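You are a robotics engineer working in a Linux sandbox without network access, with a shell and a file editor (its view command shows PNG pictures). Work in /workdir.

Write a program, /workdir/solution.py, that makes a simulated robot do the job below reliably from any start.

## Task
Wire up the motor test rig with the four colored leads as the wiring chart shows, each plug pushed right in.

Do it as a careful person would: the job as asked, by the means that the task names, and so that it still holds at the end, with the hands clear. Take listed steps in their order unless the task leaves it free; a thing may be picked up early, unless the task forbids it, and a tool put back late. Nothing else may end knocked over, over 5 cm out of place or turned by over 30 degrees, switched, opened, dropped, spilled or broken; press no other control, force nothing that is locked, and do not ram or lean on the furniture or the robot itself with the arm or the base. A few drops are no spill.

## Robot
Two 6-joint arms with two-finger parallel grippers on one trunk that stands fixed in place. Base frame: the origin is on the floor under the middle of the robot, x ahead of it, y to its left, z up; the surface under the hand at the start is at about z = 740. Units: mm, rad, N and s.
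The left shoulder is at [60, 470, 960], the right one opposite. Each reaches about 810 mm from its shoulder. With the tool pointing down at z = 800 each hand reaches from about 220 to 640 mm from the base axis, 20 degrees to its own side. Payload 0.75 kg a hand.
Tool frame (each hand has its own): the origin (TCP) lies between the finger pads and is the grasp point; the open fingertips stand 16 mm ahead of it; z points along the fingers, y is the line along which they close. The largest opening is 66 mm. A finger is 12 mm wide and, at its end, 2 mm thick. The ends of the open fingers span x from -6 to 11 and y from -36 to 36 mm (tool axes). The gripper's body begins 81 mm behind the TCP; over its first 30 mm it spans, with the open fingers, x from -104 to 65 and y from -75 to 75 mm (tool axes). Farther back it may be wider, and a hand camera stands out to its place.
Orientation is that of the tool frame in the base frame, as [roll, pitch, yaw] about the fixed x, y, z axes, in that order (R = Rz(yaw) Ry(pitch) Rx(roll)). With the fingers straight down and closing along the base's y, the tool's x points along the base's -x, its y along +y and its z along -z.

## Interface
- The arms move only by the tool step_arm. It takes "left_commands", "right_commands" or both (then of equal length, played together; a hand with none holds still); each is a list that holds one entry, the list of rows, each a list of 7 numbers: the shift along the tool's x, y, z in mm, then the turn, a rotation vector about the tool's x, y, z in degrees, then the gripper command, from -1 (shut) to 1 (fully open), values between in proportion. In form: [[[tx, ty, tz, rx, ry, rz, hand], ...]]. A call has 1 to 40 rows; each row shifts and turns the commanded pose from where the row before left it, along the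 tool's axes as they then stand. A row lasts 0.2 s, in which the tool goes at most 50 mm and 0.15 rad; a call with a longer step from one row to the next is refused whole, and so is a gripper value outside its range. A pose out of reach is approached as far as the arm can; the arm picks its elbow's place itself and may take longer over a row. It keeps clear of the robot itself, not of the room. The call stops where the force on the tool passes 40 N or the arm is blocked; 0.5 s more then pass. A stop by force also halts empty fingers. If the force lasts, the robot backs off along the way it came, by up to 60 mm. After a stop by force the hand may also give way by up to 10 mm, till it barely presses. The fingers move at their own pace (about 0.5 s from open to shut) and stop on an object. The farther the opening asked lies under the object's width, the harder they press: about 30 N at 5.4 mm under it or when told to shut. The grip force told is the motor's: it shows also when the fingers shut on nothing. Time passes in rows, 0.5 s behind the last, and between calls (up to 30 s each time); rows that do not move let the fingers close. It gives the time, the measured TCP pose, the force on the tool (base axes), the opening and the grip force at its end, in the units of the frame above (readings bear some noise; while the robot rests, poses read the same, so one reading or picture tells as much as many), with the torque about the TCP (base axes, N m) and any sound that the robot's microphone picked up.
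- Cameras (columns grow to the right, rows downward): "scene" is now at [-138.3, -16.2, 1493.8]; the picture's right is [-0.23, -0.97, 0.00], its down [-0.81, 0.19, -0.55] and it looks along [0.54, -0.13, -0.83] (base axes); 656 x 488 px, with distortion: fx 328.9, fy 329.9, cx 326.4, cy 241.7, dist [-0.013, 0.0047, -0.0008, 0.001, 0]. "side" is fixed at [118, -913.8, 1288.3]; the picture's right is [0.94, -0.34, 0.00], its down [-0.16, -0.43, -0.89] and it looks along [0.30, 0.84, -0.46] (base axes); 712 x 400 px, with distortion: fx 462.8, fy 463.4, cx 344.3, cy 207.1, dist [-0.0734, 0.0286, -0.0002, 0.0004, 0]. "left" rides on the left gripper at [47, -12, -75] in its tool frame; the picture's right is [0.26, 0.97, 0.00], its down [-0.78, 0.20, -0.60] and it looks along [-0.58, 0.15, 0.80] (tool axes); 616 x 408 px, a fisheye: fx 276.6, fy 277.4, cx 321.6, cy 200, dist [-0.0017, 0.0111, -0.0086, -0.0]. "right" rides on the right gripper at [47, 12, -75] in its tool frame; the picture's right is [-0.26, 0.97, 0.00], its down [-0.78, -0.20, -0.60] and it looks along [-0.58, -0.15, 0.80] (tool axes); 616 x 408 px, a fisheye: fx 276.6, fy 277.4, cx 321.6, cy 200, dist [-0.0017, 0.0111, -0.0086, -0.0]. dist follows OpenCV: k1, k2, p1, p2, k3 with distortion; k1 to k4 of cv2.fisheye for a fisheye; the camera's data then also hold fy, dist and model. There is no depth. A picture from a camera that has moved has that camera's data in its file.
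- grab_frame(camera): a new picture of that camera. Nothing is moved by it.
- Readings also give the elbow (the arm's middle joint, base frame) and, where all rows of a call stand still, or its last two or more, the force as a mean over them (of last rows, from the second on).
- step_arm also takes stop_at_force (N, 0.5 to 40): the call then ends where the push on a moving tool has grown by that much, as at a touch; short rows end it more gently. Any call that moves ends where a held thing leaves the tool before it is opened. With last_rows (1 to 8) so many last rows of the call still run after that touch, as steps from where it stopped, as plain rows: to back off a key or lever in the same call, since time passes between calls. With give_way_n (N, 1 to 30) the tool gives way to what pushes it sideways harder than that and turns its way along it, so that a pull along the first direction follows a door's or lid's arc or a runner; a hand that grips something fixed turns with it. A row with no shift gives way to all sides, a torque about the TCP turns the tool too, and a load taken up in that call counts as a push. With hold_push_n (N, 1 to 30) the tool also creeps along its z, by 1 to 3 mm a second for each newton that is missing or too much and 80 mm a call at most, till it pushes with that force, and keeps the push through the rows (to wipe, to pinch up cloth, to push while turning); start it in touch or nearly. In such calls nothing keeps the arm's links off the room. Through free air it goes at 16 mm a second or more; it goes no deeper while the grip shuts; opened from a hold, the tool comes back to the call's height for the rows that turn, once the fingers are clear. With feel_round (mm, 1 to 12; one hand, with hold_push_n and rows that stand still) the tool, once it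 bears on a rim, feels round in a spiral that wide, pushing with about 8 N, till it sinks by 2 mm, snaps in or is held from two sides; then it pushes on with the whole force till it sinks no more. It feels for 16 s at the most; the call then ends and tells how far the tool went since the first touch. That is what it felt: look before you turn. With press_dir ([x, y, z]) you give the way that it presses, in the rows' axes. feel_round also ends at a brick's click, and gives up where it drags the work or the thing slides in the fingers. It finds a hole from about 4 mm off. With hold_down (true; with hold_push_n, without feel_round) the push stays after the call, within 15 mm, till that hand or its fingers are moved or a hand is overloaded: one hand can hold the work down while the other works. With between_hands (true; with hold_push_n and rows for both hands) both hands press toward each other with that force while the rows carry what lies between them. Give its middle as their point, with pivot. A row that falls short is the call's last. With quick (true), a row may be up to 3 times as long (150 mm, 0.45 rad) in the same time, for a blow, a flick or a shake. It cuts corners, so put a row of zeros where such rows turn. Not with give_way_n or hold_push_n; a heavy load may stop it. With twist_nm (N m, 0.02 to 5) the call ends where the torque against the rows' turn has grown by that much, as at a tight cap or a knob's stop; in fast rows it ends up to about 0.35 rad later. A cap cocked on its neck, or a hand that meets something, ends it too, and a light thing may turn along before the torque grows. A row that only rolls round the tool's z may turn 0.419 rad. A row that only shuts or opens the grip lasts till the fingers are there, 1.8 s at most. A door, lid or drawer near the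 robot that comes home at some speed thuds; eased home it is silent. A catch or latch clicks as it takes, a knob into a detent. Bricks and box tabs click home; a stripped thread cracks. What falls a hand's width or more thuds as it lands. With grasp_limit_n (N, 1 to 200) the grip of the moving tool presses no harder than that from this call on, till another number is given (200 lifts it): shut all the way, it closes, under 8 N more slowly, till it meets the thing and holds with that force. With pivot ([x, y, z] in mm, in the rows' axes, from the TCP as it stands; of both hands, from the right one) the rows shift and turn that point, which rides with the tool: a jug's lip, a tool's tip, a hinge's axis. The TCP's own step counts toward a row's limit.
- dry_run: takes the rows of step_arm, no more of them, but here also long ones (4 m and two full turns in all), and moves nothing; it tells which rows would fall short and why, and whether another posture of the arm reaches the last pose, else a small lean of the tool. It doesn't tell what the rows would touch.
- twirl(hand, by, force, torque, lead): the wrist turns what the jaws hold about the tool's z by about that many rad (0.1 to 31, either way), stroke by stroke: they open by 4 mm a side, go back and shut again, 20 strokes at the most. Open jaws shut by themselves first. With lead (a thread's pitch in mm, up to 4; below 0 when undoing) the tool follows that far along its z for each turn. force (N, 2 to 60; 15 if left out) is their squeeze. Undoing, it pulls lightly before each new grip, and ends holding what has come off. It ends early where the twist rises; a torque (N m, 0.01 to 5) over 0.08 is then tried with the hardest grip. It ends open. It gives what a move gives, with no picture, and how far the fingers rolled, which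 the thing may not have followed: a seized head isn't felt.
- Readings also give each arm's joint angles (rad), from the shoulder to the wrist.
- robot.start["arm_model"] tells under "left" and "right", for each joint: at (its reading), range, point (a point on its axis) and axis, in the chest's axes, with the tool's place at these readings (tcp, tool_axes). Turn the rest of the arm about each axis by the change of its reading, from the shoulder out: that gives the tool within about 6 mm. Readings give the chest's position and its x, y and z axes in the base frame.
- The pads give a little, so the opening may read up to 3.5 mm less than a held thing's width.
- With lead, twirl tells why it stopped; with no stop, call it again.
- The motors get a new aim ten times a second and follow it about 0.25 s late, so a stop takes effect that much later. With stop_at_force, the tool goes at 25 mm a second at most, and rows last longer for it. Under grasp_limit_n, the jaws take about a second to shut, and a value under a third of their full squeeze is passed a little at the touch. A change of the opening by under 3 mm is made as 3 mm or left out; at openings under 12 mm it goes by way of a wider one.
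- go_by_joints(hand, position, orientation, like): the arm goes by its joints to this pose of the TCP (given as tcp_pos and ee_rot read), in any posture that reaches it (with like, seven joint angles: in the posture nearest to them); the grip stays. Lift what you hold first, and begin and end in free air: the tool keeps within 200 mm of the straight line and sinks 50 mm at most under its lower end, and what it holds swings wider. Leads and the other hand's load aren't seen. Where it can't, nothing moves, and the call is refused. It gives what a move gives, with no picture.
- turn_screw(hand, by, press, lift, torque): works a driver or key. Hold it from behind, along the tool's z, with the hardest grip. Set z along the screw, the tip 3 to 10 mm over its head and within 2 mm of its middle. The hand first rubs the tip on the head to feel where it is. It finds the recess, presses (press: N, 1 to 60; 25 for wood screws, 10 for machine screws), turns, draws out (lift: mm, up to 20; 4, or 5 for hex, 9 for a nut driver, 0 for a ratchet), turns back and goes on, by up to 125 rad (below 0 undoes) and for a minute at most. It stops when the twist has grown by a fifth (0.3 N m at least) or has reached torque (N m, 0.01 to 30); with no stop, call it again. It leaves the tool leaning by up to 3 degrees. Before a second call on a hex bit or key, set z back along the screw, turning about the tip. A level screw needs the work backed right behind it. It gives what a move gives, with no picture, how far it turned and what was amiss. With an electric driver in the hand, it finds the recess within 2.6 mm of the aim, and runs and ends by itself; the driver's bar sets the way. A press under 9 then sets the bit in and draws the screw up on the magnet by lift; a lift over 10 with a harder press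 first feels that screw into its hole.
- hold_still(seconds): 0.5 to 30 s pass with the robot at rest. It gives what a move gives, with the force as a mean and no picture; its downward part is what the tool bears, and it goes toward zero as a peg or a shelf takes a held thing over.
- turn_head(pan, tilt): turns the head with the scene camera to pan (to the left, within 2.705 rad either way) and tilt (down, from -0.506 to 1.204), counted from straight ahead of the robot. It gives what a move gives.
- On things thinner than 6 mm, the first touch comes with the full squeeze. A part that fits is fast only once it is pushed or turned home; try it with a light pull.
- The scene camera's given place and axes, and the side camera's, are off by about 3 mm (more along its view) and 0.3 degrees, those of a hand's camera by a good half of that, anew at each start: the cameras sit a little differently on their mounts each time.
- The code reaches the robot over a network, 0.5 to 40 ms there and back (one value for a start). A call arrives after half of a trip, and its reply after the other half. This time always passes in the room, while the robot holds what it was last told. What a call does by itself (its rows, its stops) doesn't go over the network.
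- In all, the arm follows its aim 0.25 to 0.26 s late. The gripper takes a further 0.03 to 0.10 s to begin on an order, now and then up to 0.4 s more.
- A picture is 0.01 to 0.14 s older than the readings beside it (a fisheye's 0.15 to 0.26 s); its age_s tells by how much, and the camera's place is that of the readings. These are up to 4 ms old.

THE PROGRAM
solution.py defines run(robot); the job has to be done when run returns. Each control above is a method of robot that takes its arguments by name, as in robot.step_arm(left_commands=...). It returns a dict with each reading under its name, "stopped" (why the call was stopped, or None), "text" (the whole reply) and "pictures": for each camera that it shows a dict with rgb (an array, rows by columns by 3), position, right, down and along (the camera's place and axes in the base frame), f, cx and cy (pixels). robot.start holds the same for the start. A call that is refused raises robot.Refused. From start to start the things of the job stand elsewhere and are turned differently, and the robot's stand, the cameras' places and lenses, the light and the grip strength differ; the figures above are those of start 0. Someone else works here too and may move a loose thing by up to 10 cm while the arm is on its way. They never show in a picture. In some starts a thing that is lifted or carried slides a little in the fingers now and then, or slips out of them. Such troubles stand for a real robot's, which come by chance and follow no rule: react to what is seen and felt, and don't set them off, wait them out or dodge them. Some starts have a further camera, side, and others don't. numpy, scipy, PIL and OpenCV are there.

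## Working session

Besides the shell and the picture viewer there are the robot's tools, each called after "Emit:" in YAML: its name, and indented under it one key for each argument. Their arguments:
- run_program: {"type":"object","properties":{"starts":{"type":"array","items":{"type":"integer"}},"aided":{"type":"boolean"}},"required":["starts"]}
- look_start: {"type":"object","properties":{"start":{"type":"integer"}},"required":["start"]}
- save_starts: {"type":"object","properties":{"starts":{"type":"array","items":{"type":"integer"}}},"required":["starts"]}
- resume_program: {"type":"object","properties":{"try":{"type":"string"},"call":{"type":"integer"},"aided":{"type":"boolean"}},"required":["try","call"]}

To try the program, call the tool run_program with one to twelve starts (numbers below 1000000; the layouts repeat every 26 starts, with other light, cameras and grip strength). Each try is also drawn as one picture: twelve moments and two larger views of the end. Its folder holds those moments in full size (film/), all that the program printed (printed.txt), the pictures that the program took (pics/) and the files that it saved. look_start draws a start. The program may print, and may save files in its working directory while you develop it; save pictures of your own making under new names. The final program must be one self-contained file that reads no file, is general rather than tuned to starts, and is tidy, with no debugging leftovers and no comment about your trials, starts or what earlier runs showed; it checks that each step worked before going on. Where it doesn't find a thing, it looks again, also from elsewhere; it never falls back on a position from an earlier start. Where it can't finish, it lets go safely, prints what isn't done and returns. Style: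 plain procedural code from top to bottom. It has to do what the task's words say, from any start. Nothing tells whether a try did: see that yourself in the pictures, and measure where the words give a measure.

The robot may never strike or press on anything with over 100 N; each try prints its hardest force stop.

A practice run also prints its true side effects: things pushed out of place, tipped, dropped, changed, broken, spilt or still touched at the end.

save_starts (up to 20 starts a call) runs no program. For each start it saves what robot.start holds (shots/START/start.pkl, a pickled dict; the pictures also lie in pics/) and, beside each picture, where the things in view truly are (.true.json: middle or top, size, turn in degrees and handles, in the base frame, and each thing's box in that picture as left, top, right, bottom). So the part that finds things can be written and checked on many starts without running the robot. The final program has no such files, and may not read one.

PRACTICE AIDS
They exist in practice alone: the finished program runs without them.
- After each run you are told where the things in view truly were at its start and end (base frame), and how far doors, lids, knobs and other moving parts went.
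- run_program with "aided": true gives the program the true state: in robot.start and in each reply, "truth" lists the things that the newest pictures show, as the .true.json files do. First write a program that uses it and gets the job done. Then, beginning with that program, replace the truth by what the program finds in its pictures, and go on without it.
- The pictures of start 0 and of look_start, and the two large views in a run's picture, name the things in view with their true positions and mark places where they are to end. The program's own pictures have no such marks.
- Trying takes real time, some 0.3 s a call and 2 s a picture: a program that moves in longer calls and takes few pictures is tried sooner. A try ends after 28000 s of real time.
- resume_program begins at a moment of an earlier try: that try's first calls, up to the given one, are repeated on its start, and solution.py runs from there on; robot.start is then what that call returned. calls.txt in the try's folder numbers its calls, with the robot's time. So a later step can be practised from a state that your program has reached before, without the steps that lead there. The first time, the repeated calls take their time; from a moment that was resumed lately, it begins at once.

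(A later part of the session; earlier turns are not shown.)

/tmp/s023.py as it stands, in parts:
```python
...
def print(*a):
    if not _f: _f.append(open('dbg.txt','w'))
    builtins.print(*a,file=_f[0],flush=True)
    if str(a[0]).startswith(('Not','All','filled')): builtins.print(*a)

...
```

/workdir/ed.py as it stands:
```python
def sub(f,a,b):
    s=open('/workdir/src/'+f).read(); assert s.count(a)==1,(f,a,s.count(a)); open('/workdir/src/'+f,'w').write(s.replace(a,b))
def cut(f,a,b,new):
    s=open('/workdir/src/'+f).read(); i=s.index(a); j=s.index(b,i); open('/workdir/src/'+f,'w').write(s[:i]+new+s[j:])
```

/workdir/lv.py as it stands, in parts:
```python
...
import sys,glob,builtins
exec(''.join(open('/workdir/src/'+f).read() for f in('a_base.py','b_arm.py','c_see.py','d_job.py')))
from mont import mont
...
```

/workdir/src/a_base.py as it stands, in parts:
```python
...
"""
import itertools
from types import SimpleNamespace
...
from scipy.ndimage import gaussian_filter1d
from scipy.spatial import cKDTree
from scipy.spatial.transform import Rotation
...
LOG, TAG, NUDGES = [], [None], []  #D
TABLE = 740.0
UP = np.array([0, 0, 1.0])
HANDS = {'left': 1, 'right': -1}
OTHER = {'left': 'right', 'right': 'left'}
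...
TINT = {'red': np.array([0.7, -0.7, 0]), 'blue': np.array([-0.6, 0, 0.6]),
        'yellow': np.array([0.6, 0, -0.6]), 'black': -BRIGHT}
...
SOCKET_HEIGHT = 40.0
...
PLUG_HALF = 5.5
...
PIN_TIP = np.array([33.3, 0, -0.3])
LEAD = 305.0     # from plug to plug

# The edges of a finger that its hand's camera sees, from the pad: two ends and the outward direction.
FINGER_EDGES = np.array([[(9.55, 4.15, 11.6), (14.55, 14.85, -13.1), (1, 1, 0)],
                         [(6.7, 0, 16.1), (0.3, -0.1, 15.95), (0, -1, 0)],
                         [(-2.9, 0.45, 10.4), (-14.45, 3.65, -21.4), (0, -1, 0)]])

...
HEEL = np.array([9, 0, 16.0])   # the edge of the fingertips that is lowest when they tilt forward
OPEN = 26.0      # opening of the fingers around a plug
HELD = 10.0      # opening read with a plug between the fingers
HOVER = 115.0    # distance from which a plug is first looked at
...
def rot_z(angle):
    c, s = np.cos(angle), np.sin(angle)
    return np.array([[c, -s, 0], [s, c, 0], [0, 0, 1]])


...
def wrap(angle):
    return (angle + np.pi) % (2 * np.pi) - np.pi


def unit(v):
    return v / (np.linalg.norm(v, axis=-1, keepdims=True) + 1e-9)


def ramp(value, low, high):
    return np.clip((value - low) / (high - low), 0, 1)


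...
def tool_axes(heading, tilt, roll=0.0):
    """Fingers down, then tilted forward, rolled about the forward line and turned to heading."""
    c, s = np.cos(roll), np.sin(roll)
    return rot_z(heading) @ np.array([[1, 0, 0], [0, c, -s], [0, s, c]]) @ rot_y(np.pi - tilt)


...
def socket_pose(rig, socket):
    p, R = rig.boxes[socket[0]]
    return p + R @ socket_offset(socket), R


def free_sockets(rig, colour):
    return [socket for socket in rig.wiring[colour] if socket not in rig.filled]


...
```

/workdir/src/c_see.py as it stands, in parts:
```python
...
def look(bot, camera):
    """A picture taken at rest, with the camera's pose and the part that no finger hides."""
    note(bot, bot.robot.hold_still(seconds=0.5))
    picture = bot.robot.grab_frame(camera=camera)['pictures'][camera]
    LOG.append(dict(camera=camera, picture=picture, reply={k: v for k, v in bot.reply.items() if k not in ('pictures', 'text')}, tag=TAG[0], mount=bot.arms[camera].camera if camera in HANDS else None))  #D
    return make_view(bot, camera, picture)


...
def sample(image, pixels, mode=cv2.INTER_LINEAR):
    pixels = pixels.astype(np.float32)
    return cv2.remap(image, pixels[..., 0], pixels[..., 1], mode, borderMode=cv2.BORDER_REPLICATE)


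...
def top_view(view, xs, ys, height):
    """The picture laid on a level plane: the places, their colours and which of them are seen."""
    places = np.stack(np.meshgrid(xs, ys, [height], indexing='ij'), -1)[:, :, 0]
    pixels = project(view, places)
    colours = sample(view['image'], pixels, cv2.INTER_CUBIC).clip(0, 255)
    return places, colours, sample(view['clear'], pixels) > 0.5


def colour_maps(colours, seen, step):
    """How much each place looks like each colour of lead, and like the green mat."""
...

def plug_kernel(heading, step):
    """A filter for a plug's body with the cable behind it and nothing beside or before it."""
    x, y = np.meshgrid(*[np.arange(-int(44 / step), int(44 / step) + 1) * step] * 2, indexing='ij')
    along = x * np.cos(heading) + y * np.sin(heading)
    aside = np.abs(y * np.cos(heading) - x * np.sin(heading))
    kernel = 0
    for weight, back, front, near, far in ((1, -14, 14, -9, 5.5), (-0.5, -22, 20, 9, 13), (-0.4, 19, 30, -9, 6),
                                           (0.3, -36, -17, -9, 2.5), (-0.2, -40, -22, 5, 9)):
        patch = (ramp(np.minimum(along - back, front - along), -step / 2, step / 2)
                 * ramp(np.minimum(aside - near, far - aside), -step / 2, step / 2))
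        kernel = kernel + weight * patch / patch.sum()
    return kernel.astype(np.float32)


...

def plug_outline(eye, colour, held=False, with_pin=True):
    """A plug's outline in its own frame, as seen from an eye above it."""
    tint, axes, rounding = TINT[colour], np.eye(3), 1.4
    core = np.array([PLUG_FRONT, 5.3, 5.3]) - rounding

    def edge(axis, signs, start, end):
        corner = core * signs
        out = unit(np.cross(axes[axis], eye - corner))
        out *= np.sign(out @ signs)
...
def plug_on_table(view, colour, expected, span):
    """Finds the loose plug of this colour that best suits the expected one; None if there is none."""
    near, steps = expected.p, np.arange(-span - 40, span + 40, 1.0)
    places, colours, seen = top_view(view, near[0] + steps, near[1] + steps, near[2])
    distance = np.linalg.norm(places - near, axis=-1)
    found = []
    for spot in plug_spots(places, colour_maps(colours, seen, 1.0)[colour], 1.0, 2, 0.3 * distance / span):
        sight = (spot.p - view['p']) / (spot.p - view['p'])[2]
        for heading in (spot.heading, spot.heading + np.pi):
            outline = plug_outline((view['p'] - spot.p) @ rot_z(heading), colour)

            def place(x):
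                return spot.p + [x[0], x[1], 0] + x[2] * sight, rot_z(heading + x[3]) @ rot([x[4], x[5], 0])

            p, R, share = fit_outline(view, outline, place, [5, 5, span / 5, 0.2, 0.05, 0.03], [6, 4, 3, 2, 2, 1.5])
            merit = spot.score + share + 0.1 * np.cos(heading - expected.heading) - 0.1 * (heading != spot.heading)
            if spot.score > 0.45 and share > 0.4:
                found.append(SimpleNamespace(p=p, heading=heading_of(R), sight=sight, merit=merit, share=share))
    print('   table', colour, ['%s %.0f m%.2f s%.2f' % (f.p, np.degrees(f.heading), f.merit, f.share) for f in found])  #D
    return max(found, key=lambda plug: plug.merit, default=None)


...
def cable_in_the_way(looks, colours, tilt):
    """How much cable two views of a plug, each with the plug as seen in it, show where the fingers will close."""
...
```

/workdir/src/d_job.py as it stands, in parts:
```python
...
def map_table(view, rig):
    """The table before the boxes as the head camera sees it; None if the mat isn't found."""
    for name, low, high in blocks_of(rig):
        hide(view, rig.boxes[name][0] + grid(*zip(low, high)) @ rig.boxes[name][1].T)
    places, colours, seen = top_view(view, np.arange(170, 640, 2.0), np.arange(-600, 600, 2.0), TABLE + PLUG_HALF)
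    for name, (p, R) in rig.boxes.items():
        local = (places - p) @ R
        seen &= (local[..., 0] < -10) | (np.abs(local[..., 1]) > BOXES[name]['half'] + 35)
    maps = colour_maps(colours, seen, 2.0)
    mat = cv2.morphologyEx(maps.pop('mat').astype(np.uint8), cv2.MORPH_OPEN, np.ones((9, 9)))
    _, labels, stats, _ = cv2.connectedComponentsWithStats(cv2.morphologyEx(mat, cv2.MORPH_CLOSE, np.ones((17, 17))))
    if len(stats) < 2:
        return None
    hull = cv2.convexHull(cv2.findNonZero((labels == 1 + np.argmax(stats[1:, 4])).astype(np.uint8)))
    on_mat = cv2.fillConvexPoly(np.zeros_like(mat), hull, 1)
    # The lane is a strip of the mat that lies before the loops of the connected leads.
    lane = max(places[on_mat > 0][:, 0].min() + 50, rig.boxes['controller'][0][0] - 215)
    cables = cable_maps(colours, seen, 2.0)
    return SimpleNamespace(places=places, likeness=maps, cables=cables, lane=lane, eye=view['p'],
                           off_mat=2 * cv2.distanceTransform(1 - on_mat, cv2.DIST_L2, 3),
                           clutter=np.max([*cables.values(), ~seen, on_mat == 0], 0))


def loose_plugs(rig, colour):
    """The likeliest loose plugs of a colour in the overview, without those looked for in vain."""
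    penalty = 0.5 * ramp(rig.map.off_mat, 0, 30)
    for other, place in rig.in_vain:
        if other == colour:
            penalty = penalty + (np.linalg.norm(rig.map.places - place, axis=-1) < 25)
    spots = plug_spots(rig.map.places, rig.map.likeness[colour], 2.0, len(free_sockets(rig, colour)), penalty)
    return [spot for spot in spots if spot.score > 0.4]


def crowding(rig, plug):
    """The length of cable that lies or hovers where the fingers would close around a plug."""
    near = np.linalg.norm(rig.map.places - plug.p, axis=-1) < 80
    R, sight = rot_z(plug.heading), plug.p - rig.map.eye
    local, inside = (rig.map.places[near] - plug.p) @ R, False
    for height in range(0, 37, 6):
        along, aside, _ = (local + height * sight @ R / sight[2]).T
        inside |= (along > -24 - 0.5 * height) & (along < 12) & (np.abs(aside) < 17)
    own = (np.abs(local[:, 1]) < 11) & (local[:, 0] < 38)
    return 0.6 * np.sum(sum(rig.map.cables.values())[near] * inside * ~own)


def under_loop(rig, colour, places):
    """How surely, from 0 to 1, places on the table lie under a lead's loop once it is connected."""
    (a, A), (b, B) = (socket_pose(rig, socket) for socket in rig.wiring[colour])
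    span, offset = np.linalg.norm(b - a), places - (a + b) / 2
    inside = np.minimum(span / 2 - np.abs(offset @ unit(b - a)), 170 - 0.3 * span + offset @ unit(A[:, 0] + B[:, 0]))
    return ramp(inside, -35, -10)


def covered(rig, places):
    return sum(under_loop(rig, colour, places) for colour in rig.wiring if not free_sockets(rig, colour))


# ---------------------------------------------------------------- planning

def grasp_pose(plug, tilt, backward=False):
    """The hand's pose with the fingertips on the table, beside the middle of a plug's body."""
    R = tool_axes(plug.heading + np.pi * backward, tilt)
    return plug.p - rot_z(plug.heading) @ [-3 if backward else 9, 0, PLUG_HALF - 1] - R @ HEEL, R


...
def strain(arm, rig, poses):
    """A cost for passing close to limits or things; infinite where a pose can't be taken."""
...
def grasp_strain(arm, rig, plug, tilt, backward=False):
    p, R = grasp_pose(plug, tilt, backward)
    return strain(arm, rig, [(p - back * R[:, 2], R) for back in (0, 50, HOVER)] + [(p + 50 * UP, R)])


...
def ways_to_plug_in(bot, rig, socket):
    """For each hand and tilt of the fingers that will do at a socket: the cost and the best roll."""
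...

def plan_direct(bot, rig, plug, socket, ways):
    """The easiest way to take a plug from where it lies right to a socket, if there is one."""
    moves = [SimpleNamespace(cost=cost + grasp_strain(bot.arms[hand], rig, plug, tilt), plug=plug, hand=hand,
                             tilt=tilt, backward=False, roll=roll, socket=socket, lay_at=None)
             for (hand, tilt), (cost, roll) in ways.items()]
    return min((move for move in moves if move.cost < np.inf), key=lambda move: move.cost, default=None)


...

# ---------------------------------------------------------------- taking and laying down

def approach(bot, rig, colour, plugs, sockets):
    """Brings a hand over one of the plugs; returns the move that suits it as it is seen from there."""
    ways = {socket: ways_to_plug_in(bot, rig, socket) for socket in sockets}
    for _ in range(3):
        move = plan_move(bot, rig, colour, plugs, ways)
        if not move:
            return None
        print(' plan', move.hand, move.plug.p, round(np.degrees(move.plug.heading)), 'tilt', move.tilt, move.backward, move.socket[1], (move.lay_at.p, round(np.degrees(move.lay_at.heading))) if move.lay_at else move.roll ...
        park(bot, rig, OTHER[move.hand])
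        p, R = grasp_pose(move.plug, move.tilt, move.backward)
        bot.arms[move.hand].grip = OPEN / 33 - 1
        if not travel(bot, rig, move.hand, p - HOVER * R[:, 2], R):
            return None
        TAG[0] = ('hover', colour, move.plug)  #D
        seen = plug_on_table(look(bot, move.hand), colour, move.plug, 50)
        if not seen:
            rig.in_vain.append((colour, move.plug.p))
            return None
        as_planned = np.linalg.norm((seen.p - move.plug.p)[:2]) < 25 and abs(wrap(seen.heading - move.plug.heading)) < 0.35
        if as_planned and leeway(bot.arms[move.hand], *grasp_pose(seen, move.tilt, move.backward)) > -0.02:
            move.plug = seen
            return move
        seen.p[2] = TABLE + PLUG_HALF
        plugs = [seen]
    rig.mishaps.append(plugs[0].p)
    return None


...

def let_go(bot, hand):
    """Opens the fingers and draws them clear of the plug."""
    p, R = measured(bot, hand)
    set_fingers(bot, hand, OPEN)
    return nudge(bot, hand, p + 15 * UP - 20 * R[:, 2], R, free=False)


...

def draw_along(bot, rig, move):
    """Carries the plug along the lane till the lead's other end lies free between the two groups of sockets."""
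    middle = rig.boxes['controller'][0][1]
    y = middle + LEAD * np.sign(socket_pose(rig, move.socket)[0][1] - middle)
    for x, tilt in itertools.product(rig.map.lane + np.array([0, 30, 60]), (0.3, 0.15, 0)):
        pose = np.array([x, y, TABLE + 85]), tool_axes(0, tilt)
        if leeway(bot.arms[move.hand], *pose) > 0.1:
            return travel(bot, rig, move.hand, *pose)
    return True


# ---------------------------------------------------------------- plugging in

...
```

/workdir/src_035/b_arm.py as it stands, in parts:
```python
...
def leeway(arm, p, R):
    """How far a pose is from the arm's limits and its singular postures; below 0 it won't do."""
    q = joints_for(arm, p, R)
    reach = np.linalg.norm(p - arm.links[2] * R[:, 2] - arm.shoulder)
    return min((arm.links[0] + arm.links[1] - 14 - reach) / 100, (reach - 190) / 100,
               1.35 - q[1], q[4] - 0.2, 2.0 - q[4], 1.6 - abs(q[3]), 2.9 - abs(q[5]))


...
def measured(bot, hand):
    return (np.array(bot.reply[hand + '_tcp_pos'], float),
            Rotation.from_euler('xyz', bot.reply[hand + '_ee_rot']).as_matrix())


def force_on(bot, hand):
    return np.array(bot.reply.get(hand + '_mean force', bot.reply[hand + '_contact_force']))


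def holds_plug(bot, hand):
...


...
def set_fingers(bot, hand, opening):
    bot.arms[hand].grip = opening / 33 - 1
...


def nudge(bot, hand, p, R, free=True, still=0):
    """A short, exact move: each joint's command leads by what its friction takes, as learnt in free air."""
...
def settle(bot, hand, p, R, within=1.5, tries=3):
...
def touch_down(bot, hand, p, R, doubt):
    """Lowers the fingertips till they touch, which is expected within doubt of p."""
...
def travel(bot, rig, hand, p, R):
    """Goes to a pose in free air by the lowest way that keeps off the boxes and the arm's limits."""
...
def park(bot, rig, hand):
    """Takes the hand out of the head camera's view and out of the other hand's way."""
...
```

View /workdir/v/a.png

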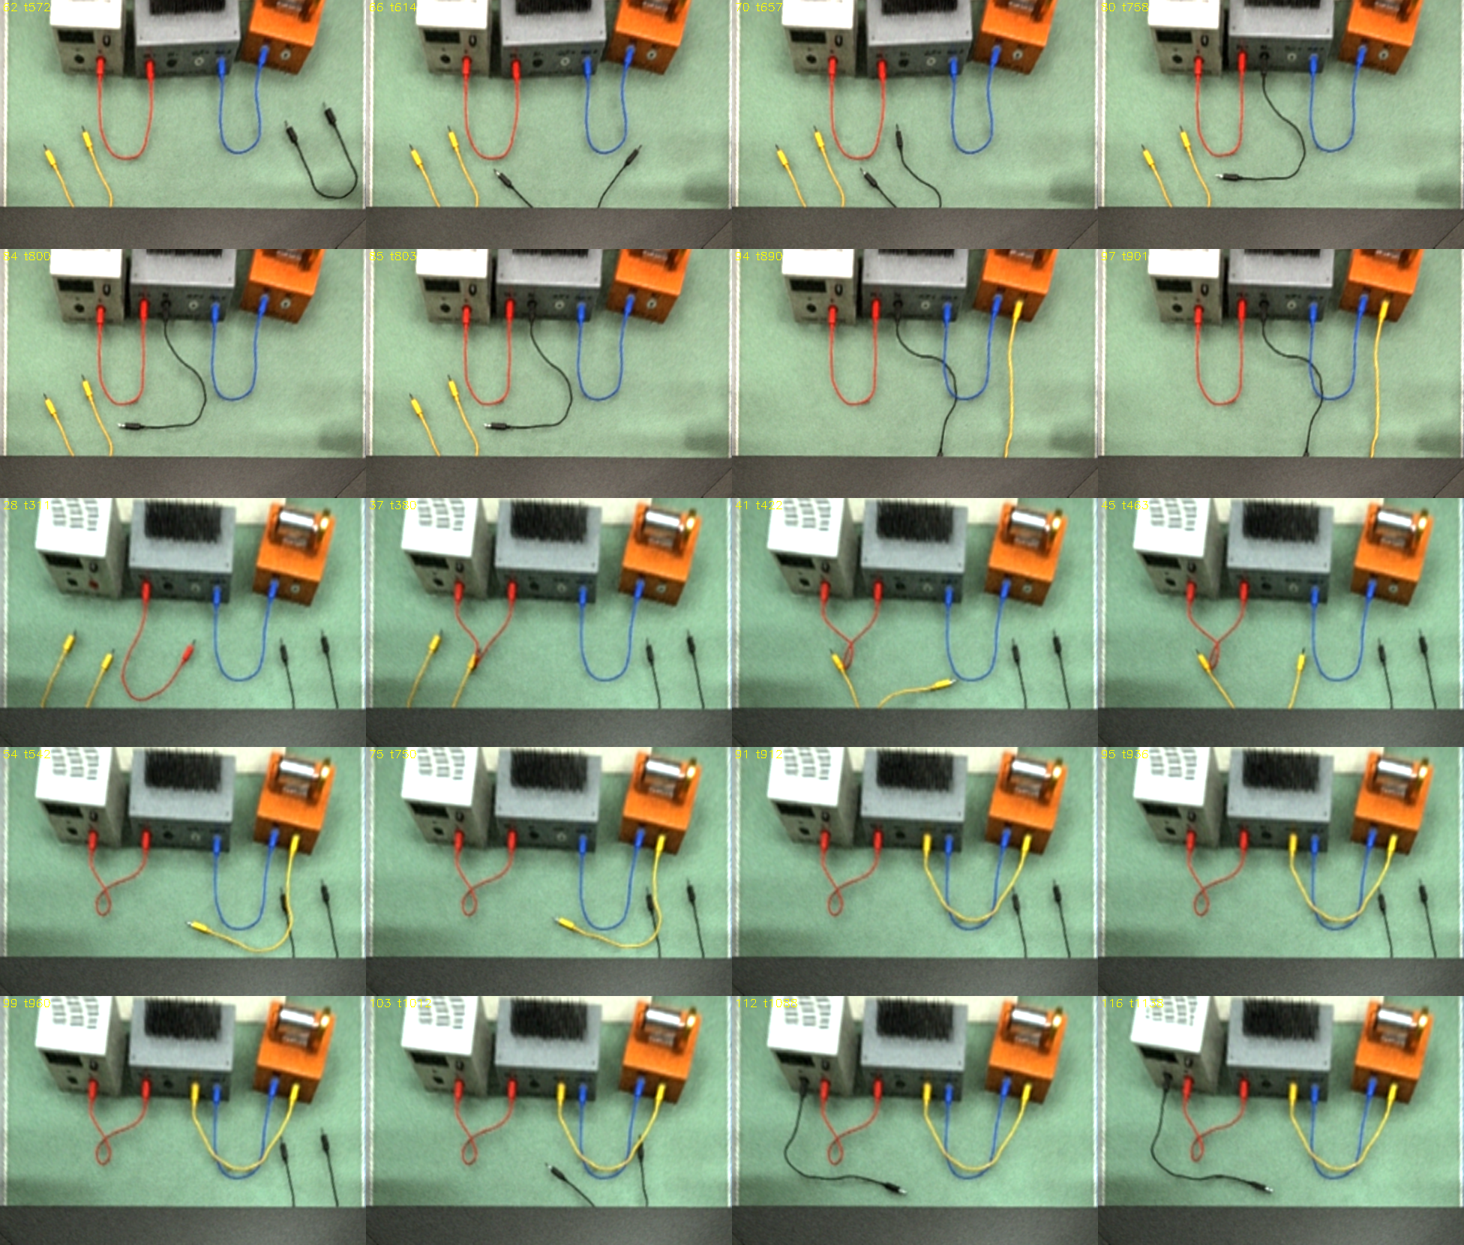

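```bash
cd /workdir; python - <<'E'
from ed import *
sub('a_base.py',"from scipy.spatial import cKDTree","from scipy.sparse.csgraph import dijkstra\nfrom scipy.spatial import cKDTree")
sub('a_base.py',"""LEAD = 305.0     # from plug to plug
""","""LEAD = 305.0     # from plug to plug
# Shapes seen from above, as pairs of patches: a weight, the rear and front, the near and far side.
PLUG_SHAPE = ((1, -14, 14, -9, 5.5), (-0.5, -22, 20, 9, 13), (-0.4, 19, 30, -9, 6),
              (0.3, -36, -17, -9, 2.5), (-0.2, -40, -22, 5, 9))
CABLE_SHAPE = ((1, -13, 13, -9, 2), (-1, -16, 16, 5, 10))
""")
cut('c_see.py',"def plug_kernel","def plug_outline",'''def shape_kernel(shape, heading, step):
    x, y = np.meshgrid(*[np.arange(-int(44 / step), int(44 / step) + 1) * step] * 2, indexing='ij')
    along = x * np.cos(heading) + y * np.sin(heading)
    aside = np.abs(y * np.cos(heading) - x * np.sin(heading))
    kernel = 0
    for weight, back, front, near, far in shape:
        patch = (ramp(np.minimum(along - back, front - along), -step / 2, step / 2)
                 * ramp(np.minimum(aside - near, far - aside), -step / 2, step / 2))
        kernel = kernel + weight * patch / patch.sum()
    return kernel.astype(np.float32)


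def best_spots(places, likeness, shape, count, penalty):
    """The best places for a shape in a colour map: score, place and heading."""
    step, headings = places[1, 0, 0] - places[0, 0, 0], np.radians(range(-180, 180, 10))
    scores = np.array([cv2.filter2D(likeness, -1, shape_kernel(shape, a, step), borderType=cv2.BORDER_CONSTANT)
                       for a in headings])
    best, spots = scores.max(0) - penalty, []
    for _ in range(count):
        i, j = np.unravel_index(np.argmax(best), best.shape)
        heading = headings[np.argmax(scores[:, i, j])]
        spots.append(SimpleNamespace(score=best[i, j], p=places[i, j], heading=heading, cell=(i, j)))
        local = (places - places[i, j]) @ rot_z(heading)
        best[(np.abs(local[..., 0] + 8) < 38) & (np.abs(local[..., 1]) < 10)] = -9
    return spots


def spots_near(view, colour, shape, expected, span, count):
    """The best places for a shape around the expected one, each with the line of sight to it."""
    near, steps = expected.p, np.arange(-span - 40, span + 40, 1.0)
    places, colours, seen = top_view(view, near[0] + steps, near[1] + steps, near[2])
    penalty = 0.3 * np.linalg.norm(places - near, axis=-1) / span
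    spots = best_spots(places, colour_maps(colours, seen, 1.0)[colour], shape, count, penalty)
    for spot in spots:
        spot.sight = (spot.p - view['p']) / (spot.p - view['p'])[2]
    return spots


def cable_on_table(view, colour, expected, span):
    """Finds the stretch of cable of this colour that best suits the expected one; None if there is none."""
    spots = spots_near(view, colour, CABLE_SHAPE, expected, span, 2)
    for spot in spots:
        spot.heading = expected.heading + wrap(2 * (spot.heading - expected.heading)) / 2
    print('   cable', colour, ['%s %.0f s%.2f' % (f.p, np.degrees(f.heading), f.score) for f in spots])  #D
    return next((spot for spot in spots if spot.score > 0.3 and abs(spot.heading - expected.heading) < 0.8), None)


''')
cut('c_see.py',"    near, steps = expected.p, np.arange(-span - 40, span + 40, 1.0)\n    places, colours, seen = top_view(view, near[0] + steps, near[1] + steps, near[2])\n    distance","        for heading in (spot.heading, spot.heading + np.pi)",'''    found = []
    for spot in spots_near(view, colour, PLUG_SHAPE, expected, span, 2):
        sight = spot.sight
''')

# ---- overview
cut('d_job.py',"    return SimpleNamespace(places=places, likeness=maps, cables","def crowding",'''    return SimpleNamespace(places=places, likeness=maps, cables=cables, lane=lane, eye=view['p'],
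                           off_mat=2 * cv2.distanceTransform(1 - on_mat, cv2.DIST_L2, 3), barred=~seen | (on_mat == 0))


def near_any(places, marks, colour):
    """Whether places lie close to one of those marked for a colour."""
    return sum(np.linalg.norm((places - mark)[..., :2], axis=-1) < 25 for other, mark in marks if other == colour) > 0


def loose_plugs(rig, colour):
    """The likeliest loose plugs of a colour in the overview, without those looked for in vain."""
    penalty = 0.5 * ramp(rig.map.off_mat, 0, 30) + near_any(rig.map.places, rig.in_vain, colour)
    spots = best_spots(rig.map.places, rig.map.likeness[colour], PLUG_SHAPE, len(free_sockets(rig, colour)), penalty)
    return [spot for spot in spots if spot.score > 0.4]


def anchor_of(rig, colour):
    """The place on the table under the rear of the lead's plug that is in, if one is."""
    for socket in rig.wiring[colour]:
        if socket in rig.filled:
            p, R = socket_pose(rig, socket)
            return p - R @ [40, 0, SOCKET_HEIGHT - PLUG_HALF]
    return None


def cable_spots(rig, colour, plugs):
    """Places where a lead's cable can be pinched near a loose end, each with its length from the anchor."""
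    places, cables, anchor = rig.map.places, rig.map.cables, anchor_of(rig, colour)
    own = ramp(cv2.GaussianBlur(2 * cables[colour] - sum(cables.values()), (0, 0), 1), 0.05, 0.4) * ~rig.map.barred
    points = places[own > 0.5]
    if not len(points):
        return []
    ends = [anchor] if anchor is not None else [plug.p for plug in plugs] or points[:1]
    tree = cKDTree(points)
    gaps, first = tree.query(ends)
    along = np.min(dijkstra(tree.sparse_distance_matrix(tree, 25), indices=first) + gaps[:, None], 0)
    length = np.where(np.isinf(along), cKDTree(ends).query(points)[0], along)[tree.query(places)[1]]
    to_end = length if anchor is None else LEAD - 25 - length
    penalty = np.abs(to_end - 55) / 500 + 0.3 * covered(rig, places) + near_any(places, rig.mishaps, colour)
    penalty += sum(np.linalg.norm(places - plug.p, axis=-1) < 42 for plug in plugs)
    spots = best_spots(places, own.astype(np.float32), CABLE_SHAPE, 6, penalty)
    for spot in spots:
        spot.length = length[spot.cell]
    return [spot for spot in spots if spot.score > 0.1]


''')
sub('d_job.py',"    return ramp(inside, -35, -10)","    return ramp(inside, -35, 5)")
sub('d_job.py',"""

# ---------------------------------------------------------------- planning
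""",'''

def laying_cost(rig, colour):
    """For each place of the overview, how ill it suits a plug of this colour that is to be taken again."""
    clutter = np.maximum(rig.map.barred, sum(rig.map.cables.values()) - 0.7 * rig.map.cables[colour])
    return 30 * cv2.blur(clutter.astype(np.float32), (35, 35)) + 4 * covered(rig, rig.map.places)


# ---------------------------------------------------------------- planning
''')

# ---- planning
cut('d_job.py',"def plan_direct","# ---------------------------------------------------------------- taking",'''def make_move(cost, target, hand, tilt, backward, socket=None, roll=0.0, lay_at=None):
    return SimpleNamespace(cost=cost, target=target, hand=hand, tilt=tilt, backward=backward,
                           socket=socket, roll=roll, lay_at=lay_at)


def easiest_grasps(bot, rig, target):
    grasps = sorted((grasp_strain(bot.arms[hand], rig, target, tilt, backward) + 2 * abs(tilt - 0.25) + backward,
                     hand, tilt, backward)
                    for hand, tilt, backward in itertools.product(HANDS, (0, 0.12, 0.25, 0.4, 0.55), (False, True)))
    return [grasp for grasp in grasps if grasp[0] < np.inf][:4]


def plan_direct(bot, rig, plug, socket, ways):
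    """The easiest way to take a plug from where it lies right to a socket; its cost is infinite if there is none."""
    best = make_move(np.inf, plug, None, 0, False)
    for (hand, tilt), (cost, roll) in sorted(ways.items(), key=lambda way: way[1]):
        if cost < best.cost:
            cost += grasp_strain(bot.arms[hand], rig, plug, tilt)
            best = make_move(cost, plug, hand, tilt, False, socket, roll) if cost < best.cost else best
    return best


def plan_relay(bot, rig, colour, plug, socket, ways):
    """The easiest way to lay a plug on a free place from which it can go right to a socket."""
    grasps, anchor = easiest_grasps(bot, rig, plug), anchor_of(rig, colour)
    places = rig.map.places[::12, ::12].reshape(-1, 3)
    way = sum(np.linalg.norm(places - end, axis=-1) for end in (plug.p, socket_pose(rig, socket)[0]))
    cost = laying_cost(rig, colour)[::12, ::12].ravel() + way / 150 + np.abs(places[:, 1]) / 150
    if anchor is not None:
        cost += np.maximum(np.linalg.norm(places - anchor, axis=-1) - (LEAD - 75), 0) / 8

    @functools.cache
    def onward(k, steps):
        laid = SimpleNamespace(p=places[k], heading=np.radians(15 * steps))
        return min(plan_direct(bot, rig, laid, socket, ways).cost, 16)

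    best, least = make_move(np.inf, plug, None, 0, False), np.inf
    for k in np.argsort(cost)[:150]:
        if not grasps or cost[k] + grasps[0][0] + min(ways.values())[0] > least:
            break
        # Let go, the plug springs most of the way round to where its cable trails.
        trailing = np.arctan2(*(places[k] - plug.p + 100 * rot_z(plug.heading)[:, 0])[1::-1])
        for heading in np.radians(range(-90, 91, 30)):
            laid = SimpleNamespace(p=places[k], heading=heading)
            bend = wrap(trailing - heading)
            second = np.mean([onward(k, round((heading + 0.6 * bend) / np.radians(15)) + d) for d in (-1, 1)])
            if second < 16 and cost[k] + grasps[0][0] + second < least:
                first, *grasp = min((grasp[0] + grasp_strain(bot.arms[grasp[1]], rig, laid, *grasp[2:]), *grasp[1:])
                                    for grasp in grasps)
                total = cost[k] + first + second + 0.3 * bend ** 2
                if total < least:
                    best, least = make_move(first + second, plug, *grasp, socket, lay_at=laid), total
    return best


def plan_move(bot, rig, colour, plugs, ways):
    """What to do next with a lead: a plug, the hand that takes it and where it goes; None if nothing will do."""
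    pairs = [(plug, socket) for plug in plugs for socket in ways if ways[socket]]
    direct = [plan_direct(bot, rig, plug, socket, ways[socket]) for plug, socket in pairs]

    def burden(plug, socket):
        way = np.linalg.norm(plug.p - socket_pose(rig, socket)[0])
        return way / 100 + 5 * covered(rig, plug.p) + min(crowding(rig, plug) / 8, 3)

    def other_end(plug, socket):
        cost = sum(min(move.cost, 8) + 0.8 * burden(*pair) for pair, move in zip(pairs, direct)
                   if pair[0] is not plug and pair[1] != socket)
        # The lead should neither cross itself nor come to lie over its other plug.
        here = socket_pose(rig, socket)[0][1]
        for other, there in itertools.product(plugs, rig.wiring[colour]):
            if other is not plug and there != socket:
                side = np.sign(other.p[1] - plug.p[1])
                cost += 3 * (side * (socket_pose(rig, there)[0][1] - here) < 0) + 3 * ramp(side * (other.p[1] - here), 50, 20)
        return cost

    best, least, detour = None, np.inf, 3.5 + 2 * rig.relays[colour]
    for (plug, socket), move in sorted(zip(pairs, direct), key=lambda entry: burden(*entry[0])):
        besides = burden(plug, socket) + other_end(plug, socket)
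        if not may_take(rig, colour, plug):
            continue
        if min(ways[socket].values())[0] + detour < min(move.cost, least - besides):
            relay = plan_relay(bot, rig, colour, plug, socket, ways[socket])
            relay.cost += detour
            move = min(move, relay, key=lambda option: option.cost)
        if move.cost + besides < least:
            best, least = move, move.cost + besides
    return best


def may_take(rig, colour, plug):
    """A plug is left alone if taking it has gone wrong or would thread its lead through a loop."""
    return not near_any(plug.p, rig.mishaps, colour) and (covered(rig, plug.p) < 0.95 or rig.tugs[colour] >= 2)


def plan_tug(bot, rig, colour, plugs):
    """The easiest way to pinch a lead's cable and draw its loose end to a free place; None if there is none."""
    anchor, room = anchor_of(rig, colour), laying_cost(rig, colour).astype(np.float32)
    places = rig.map.places[::10, ::10].reshape(-1, 3)
    socket = np.mean([socket_pose(rig, s)[0] for s in free_sockets(rig, colour)], 0)

    def cost_at(points):
        return sample(room, (points - rig.map.places[0, 0])[None, :, 1::-1] / 2)[0]

    best = None
    for spot in cable_spots(rig, colour, plugs):
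        end = min([plug.p - spot.p for plug in plugs if np.linalg.norm(plug.p - spot.p) < 130],
                  key=np.linalg.norm, default=np.zeros(3))
        shift = places - spot.p
        trailing = places + np.linalg.norm(end) * unit(end - shift)
        cost = (cost_at(places) + cost_at(places + end) + cost_at(trailing)) / 2 + 2 * covered(rig, places - shift / 2)
        cost += np.abs(np.linalg.norm(shift, axis=1) - 110) / 25 + 6 * ramp(unit(shift) @ unit(end), 0, 1)
        cost += np.linalg.norm(places - socket, axis=1) / 200 + crowding(rig, spot) / 6 - 8 * spot.score
        if anchor is not None:
            reach = max(spot.length - 10, np.linalg.norm(spot.p - anchor))
            cost[np.linalg.norm(places - anchor, axis=1) > reach] = np.inf
        for (first, *grasp), k in itertools.product(easiest_grasps(bot, rig, spot), np.argsort(cost)[:25]):
            if first + cost[k] < (best.cost if best else np.inf):
                laid = SimpleNamespace(p=places[k], heading=spot.heading)
                total = first + cost[k] + strain(bot.arms[grasp[0]], rig, [grasp_pose(laid, *grasp[1:])])
                if total < (best.cost if best else np.inf):
                    best = make_move(total, spot, *grasp, lay_at=laid)
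    return best


def choose_lead(rig, loose):
    """The lead to go on with: a begun one, or else one that lies near its sockets and will bury no loose plugs."""
    def cost(colour):
        free = free_sockets(rig, colour)
        ways = [np.linalg.norm(plug.p - socket_pose(rig, s)[0]) for plug in loose[colour] for s in free]
        buried = sum(under_loop(rig, colour, np.array([plug.p for plug in plugs])).min()
                     for other, plugs in loose.items() if other != colour and plugs)
        begun = 8 * (len(free) == 1) + 5 * (rig.relays[colour] + rig.tugs[colour] > 0)
        return np.mean(ways or 600) / 100 + min(buried, 1) - begun + 3 * max(rig.failures[colour] - 2, 0)

    return min(loose, key=cost)


''')
sub('a_base.py',"import itertools","import functools\nimport itertools")

# ---- taking
cut('d_job.py',"def approach(","def let_go",'''def hover(bot, rig, colour, move, find):
    """Brings the open hand over the move's target; returns the target as it is seen from there, or None."""
    print(' plan', move.hand, move.target.p, round(np.degrees(move.target.heading)), 'tilt', move.tilt, move.backward, move.socket, (move.lay_at.p, round(np.degrees(move.lay_at.heading))) if move.lay_at else move.roll, round(move.cost, 1))  #D
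    park(bot, rig, OTHER[move.hand])
    p, R = grasp_pose(move.target, move.tilt, move.backward)
    bot.arms[move.hand].grip = OPEN / 33 - 1
    if not travel(bot, rig, move.hand, p - HOVER * R[:, 2], R):
        return None
    TAG[0] = ('hover' if find is plug_on_table else 'cable', colour, move.target)  #D
    return find(look(bot, move.hand), colour, move.target, 50)


def approach(bot, rig, colour, plugs, sockets):
    """Brings a hand over one of the plugs; returns the move that suits it as it is seen from there."""
    ways = {socket: ways_to_plug_in(bot, rig, socket) for socket in sockets}
    tried = plugs
    for attempt in range(3):
        move = plan_move(bot, rig, colour, plugs, ways)
        if not move:
            break
        planned, seen = move.target, hover(bot, rig, colour, move, plug_on_table)
        tried = tried if attempt else [planned]
        if not seen:
            rig.in_vain.append((colour, tried[0].p))
            return None
        as_planned = np.linalg.norm((seen.p - planned.p)[:2]) < 25 and abs(wrap(seen.heading - planned.heading)) < 0.35
        if as_planned and leeway(bot.arms[move.hand], *grasp_pose(seen, move.tilt, move.backward)) > -0.02:
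            move.target, move.mapped_at = seen, tried[0].p
            return move
        seen.p[2] = TABLE + PLUG_HALF
        plugs = [seen]
    rig.mishaps += [(colour, plug.p) for plug in tried]
    return None


def close_in(bot, colour, move, find):
    """Goes down toward the target in two steps and follows it; returns the two views of it, or None."""
    looks = []
    for back in (55, 26):
        p, R = grasp_pose(move.target, move.tilt, move.backward)
        if not settle(bot, move.hand, p - back * R[:, 2], R, 3):
            return None
        TAG[0] = ('near' if find is plug_on_table else 'cable', colour, move.target)  #D
        view = look(bot, move.hand)
        seen = find(view, colour, move.target, 20)
        if not seen or abs(wrap(seen.heading - move.target.heading)) > 0.5:
            return None
        move.target = seen
        looks.append((view, seen))
    return looks


def pinch(bot, move):
    """Sets the fingertips on the table beside the target and shuts them; returns the opening, or None."""
    hand, target = move.hand, move.target
    p, R = grasp_pose(target, move.tilt, move.backward)
    if not touch_down(bot, hand, p, R, 8):
        return None
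    # The table's height tells how far along the line of sight the target lies.
    tcp, T = measured(bot, hand)
    height = (tcp + T @ HEEL)[2] + PLUG_HALF
    target.p = np.r_[(target.p + 0.6 * (height - target.p[2]) * target.sight)[:2], height]
    p, R = grasp_pose(target, move.tilt, move.backward)
    if not (nudge(bot, hand, p + 6 * UP, R) and nudge(bot, hand, p + 3 * UP, R)
            and settle(bot, hand, p + 0.3 * UP, R, 1.5, 2) and set_fingers(bot, hand, 0)):
        return None
    print('   grip', bot.reply[hand + '_opening'], bot.reply[hand + '_gripper_force'], measured(bot, hand)[0] - p, force_on(bot, hand))  #D
    return bot.reply[hand + '_opening']


def take(bot, colour, move, wary):
    """Takes the plug under the hand and lifts it; returns its pose in the tool's frame, or None."""
    hand, looks = move.hand, close_in(bot, colour, move, plug_on_table)
    if not looks:
        return None
    others = [other for other in TINT if other != colour or not move.backward]
    in_the_way = cable_in_the_way(looks, others, -move.tilt if move.backward else move.tilt)
    if in_the_way: print('   in the way', in_the_way)  #D
    if in_the_way > (12 if wary else 60) or abs((pinch(bot, move) or 0) - HELD) > 0.8:
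        return None
    tcp, T = measured(bot, hand)
    if not (nudge(bot, hand, tcp + 50 * UP, T, free=False) and holds_plug(bot, hand)):
        return None
    return (move.target.p - tcp) @ T * [1, 0, 1], T.T @ rot_z(move.target.heading)


''')
cut('d_job.py',"def draw_along","# ---------------------------------------------------------------- plugging in",'''def tug(bot, rig, colour, plugs):
    """Draws a lead by its cable till a plug that can't be taken where it is lies free; True if it was drawn."""
    move = plan_tug(bot, rig, colour, plugs)
    if not move:
        print('RESULT no tug')  #D
        return False
    mapped_at, hand = move.target.p, move.hand
    move.target = hover(bot, rig, colour, move, cable_on_table)
    drawn = bool(move.target and close_in(bot, colour, move, cable_on_table) and pinch(bot, move) is not None)
    if drawn:
        p, R = measured(bot, hand)
        way = np.linspace(p, p + move.lay_at.p - mapped_at, 5) + 14 * UP
        drawn = all(nudge(bot, hand, point, R, free=False) for point in way)
    if bot.arms[hand].grip < -0.9:
        let_go(bot, hand)
    if not drawn:
        rig.mishaps.append((colour, mapped_at))
    print('RESULT tug', drawn)  #D
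    return drawn


def draw_along(bot, rig, move):
    """Lifts the lead and carries it along the lane till its other end lies free before the controller's middle."""
    hand, middle = move.hand, rig.boxes['controller'][0][1]
    side = np.sign(socket_pose(rig, move.socket)[0][1] - middle)
    for height, x, tilt in itertools.product((220, 170, 120), rig.map.lane + np.array([30, 60, 0]), (0.4, 0.2, 0.6)):
        y = middle + side * np.sqrt(LEAD ** 2 - (height - 20) ** 2)
        poses = [(np.array([x, y + part * (measured(bot, hand)[0][1] - y), TABLE + height]),
                  tool_axes(-part * HANDS[hand], tilt)) for part in (0.6, 0)]
        if all(leeway(bot.arms[hand], *pose) > 0.1 for pose in poses):
            print('   draw', height, x, tilt)  #D
            return all(travel(bot, rig, hand, *pose) for pose in poses)
    return True


''')
E
grep -n "move.plug\|plug_spots\|clutter\|relayed" src/*.py
```

```text
src/d_job.py:118:    clutter = np.maximum(rig.map.barred, sum(rig.map.cables.values()) - 0.7 * rig.map.cables[colour])
src/d_job.py:119:    return 30 * cv2.blur(clutter.astype(np.float32), (35, 35)) + 4 * covered(rig, rig.map.places)
src/d_job.py:719:    sockets, rig.relayed = free_sockets(rig, colour), None
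src/d_job.py:730:        rig.relayed = colour
src/d_job.py:734:        rig.mishaps.append(move.plug.p)
src/d_job.py:744:        lay_down(bot, rig, move, move.plug)
src/d_job.py:802:                          in_vain=[], mishaps=[], relayed=None, failures=dict.fromkeys(TINT, 0))
```

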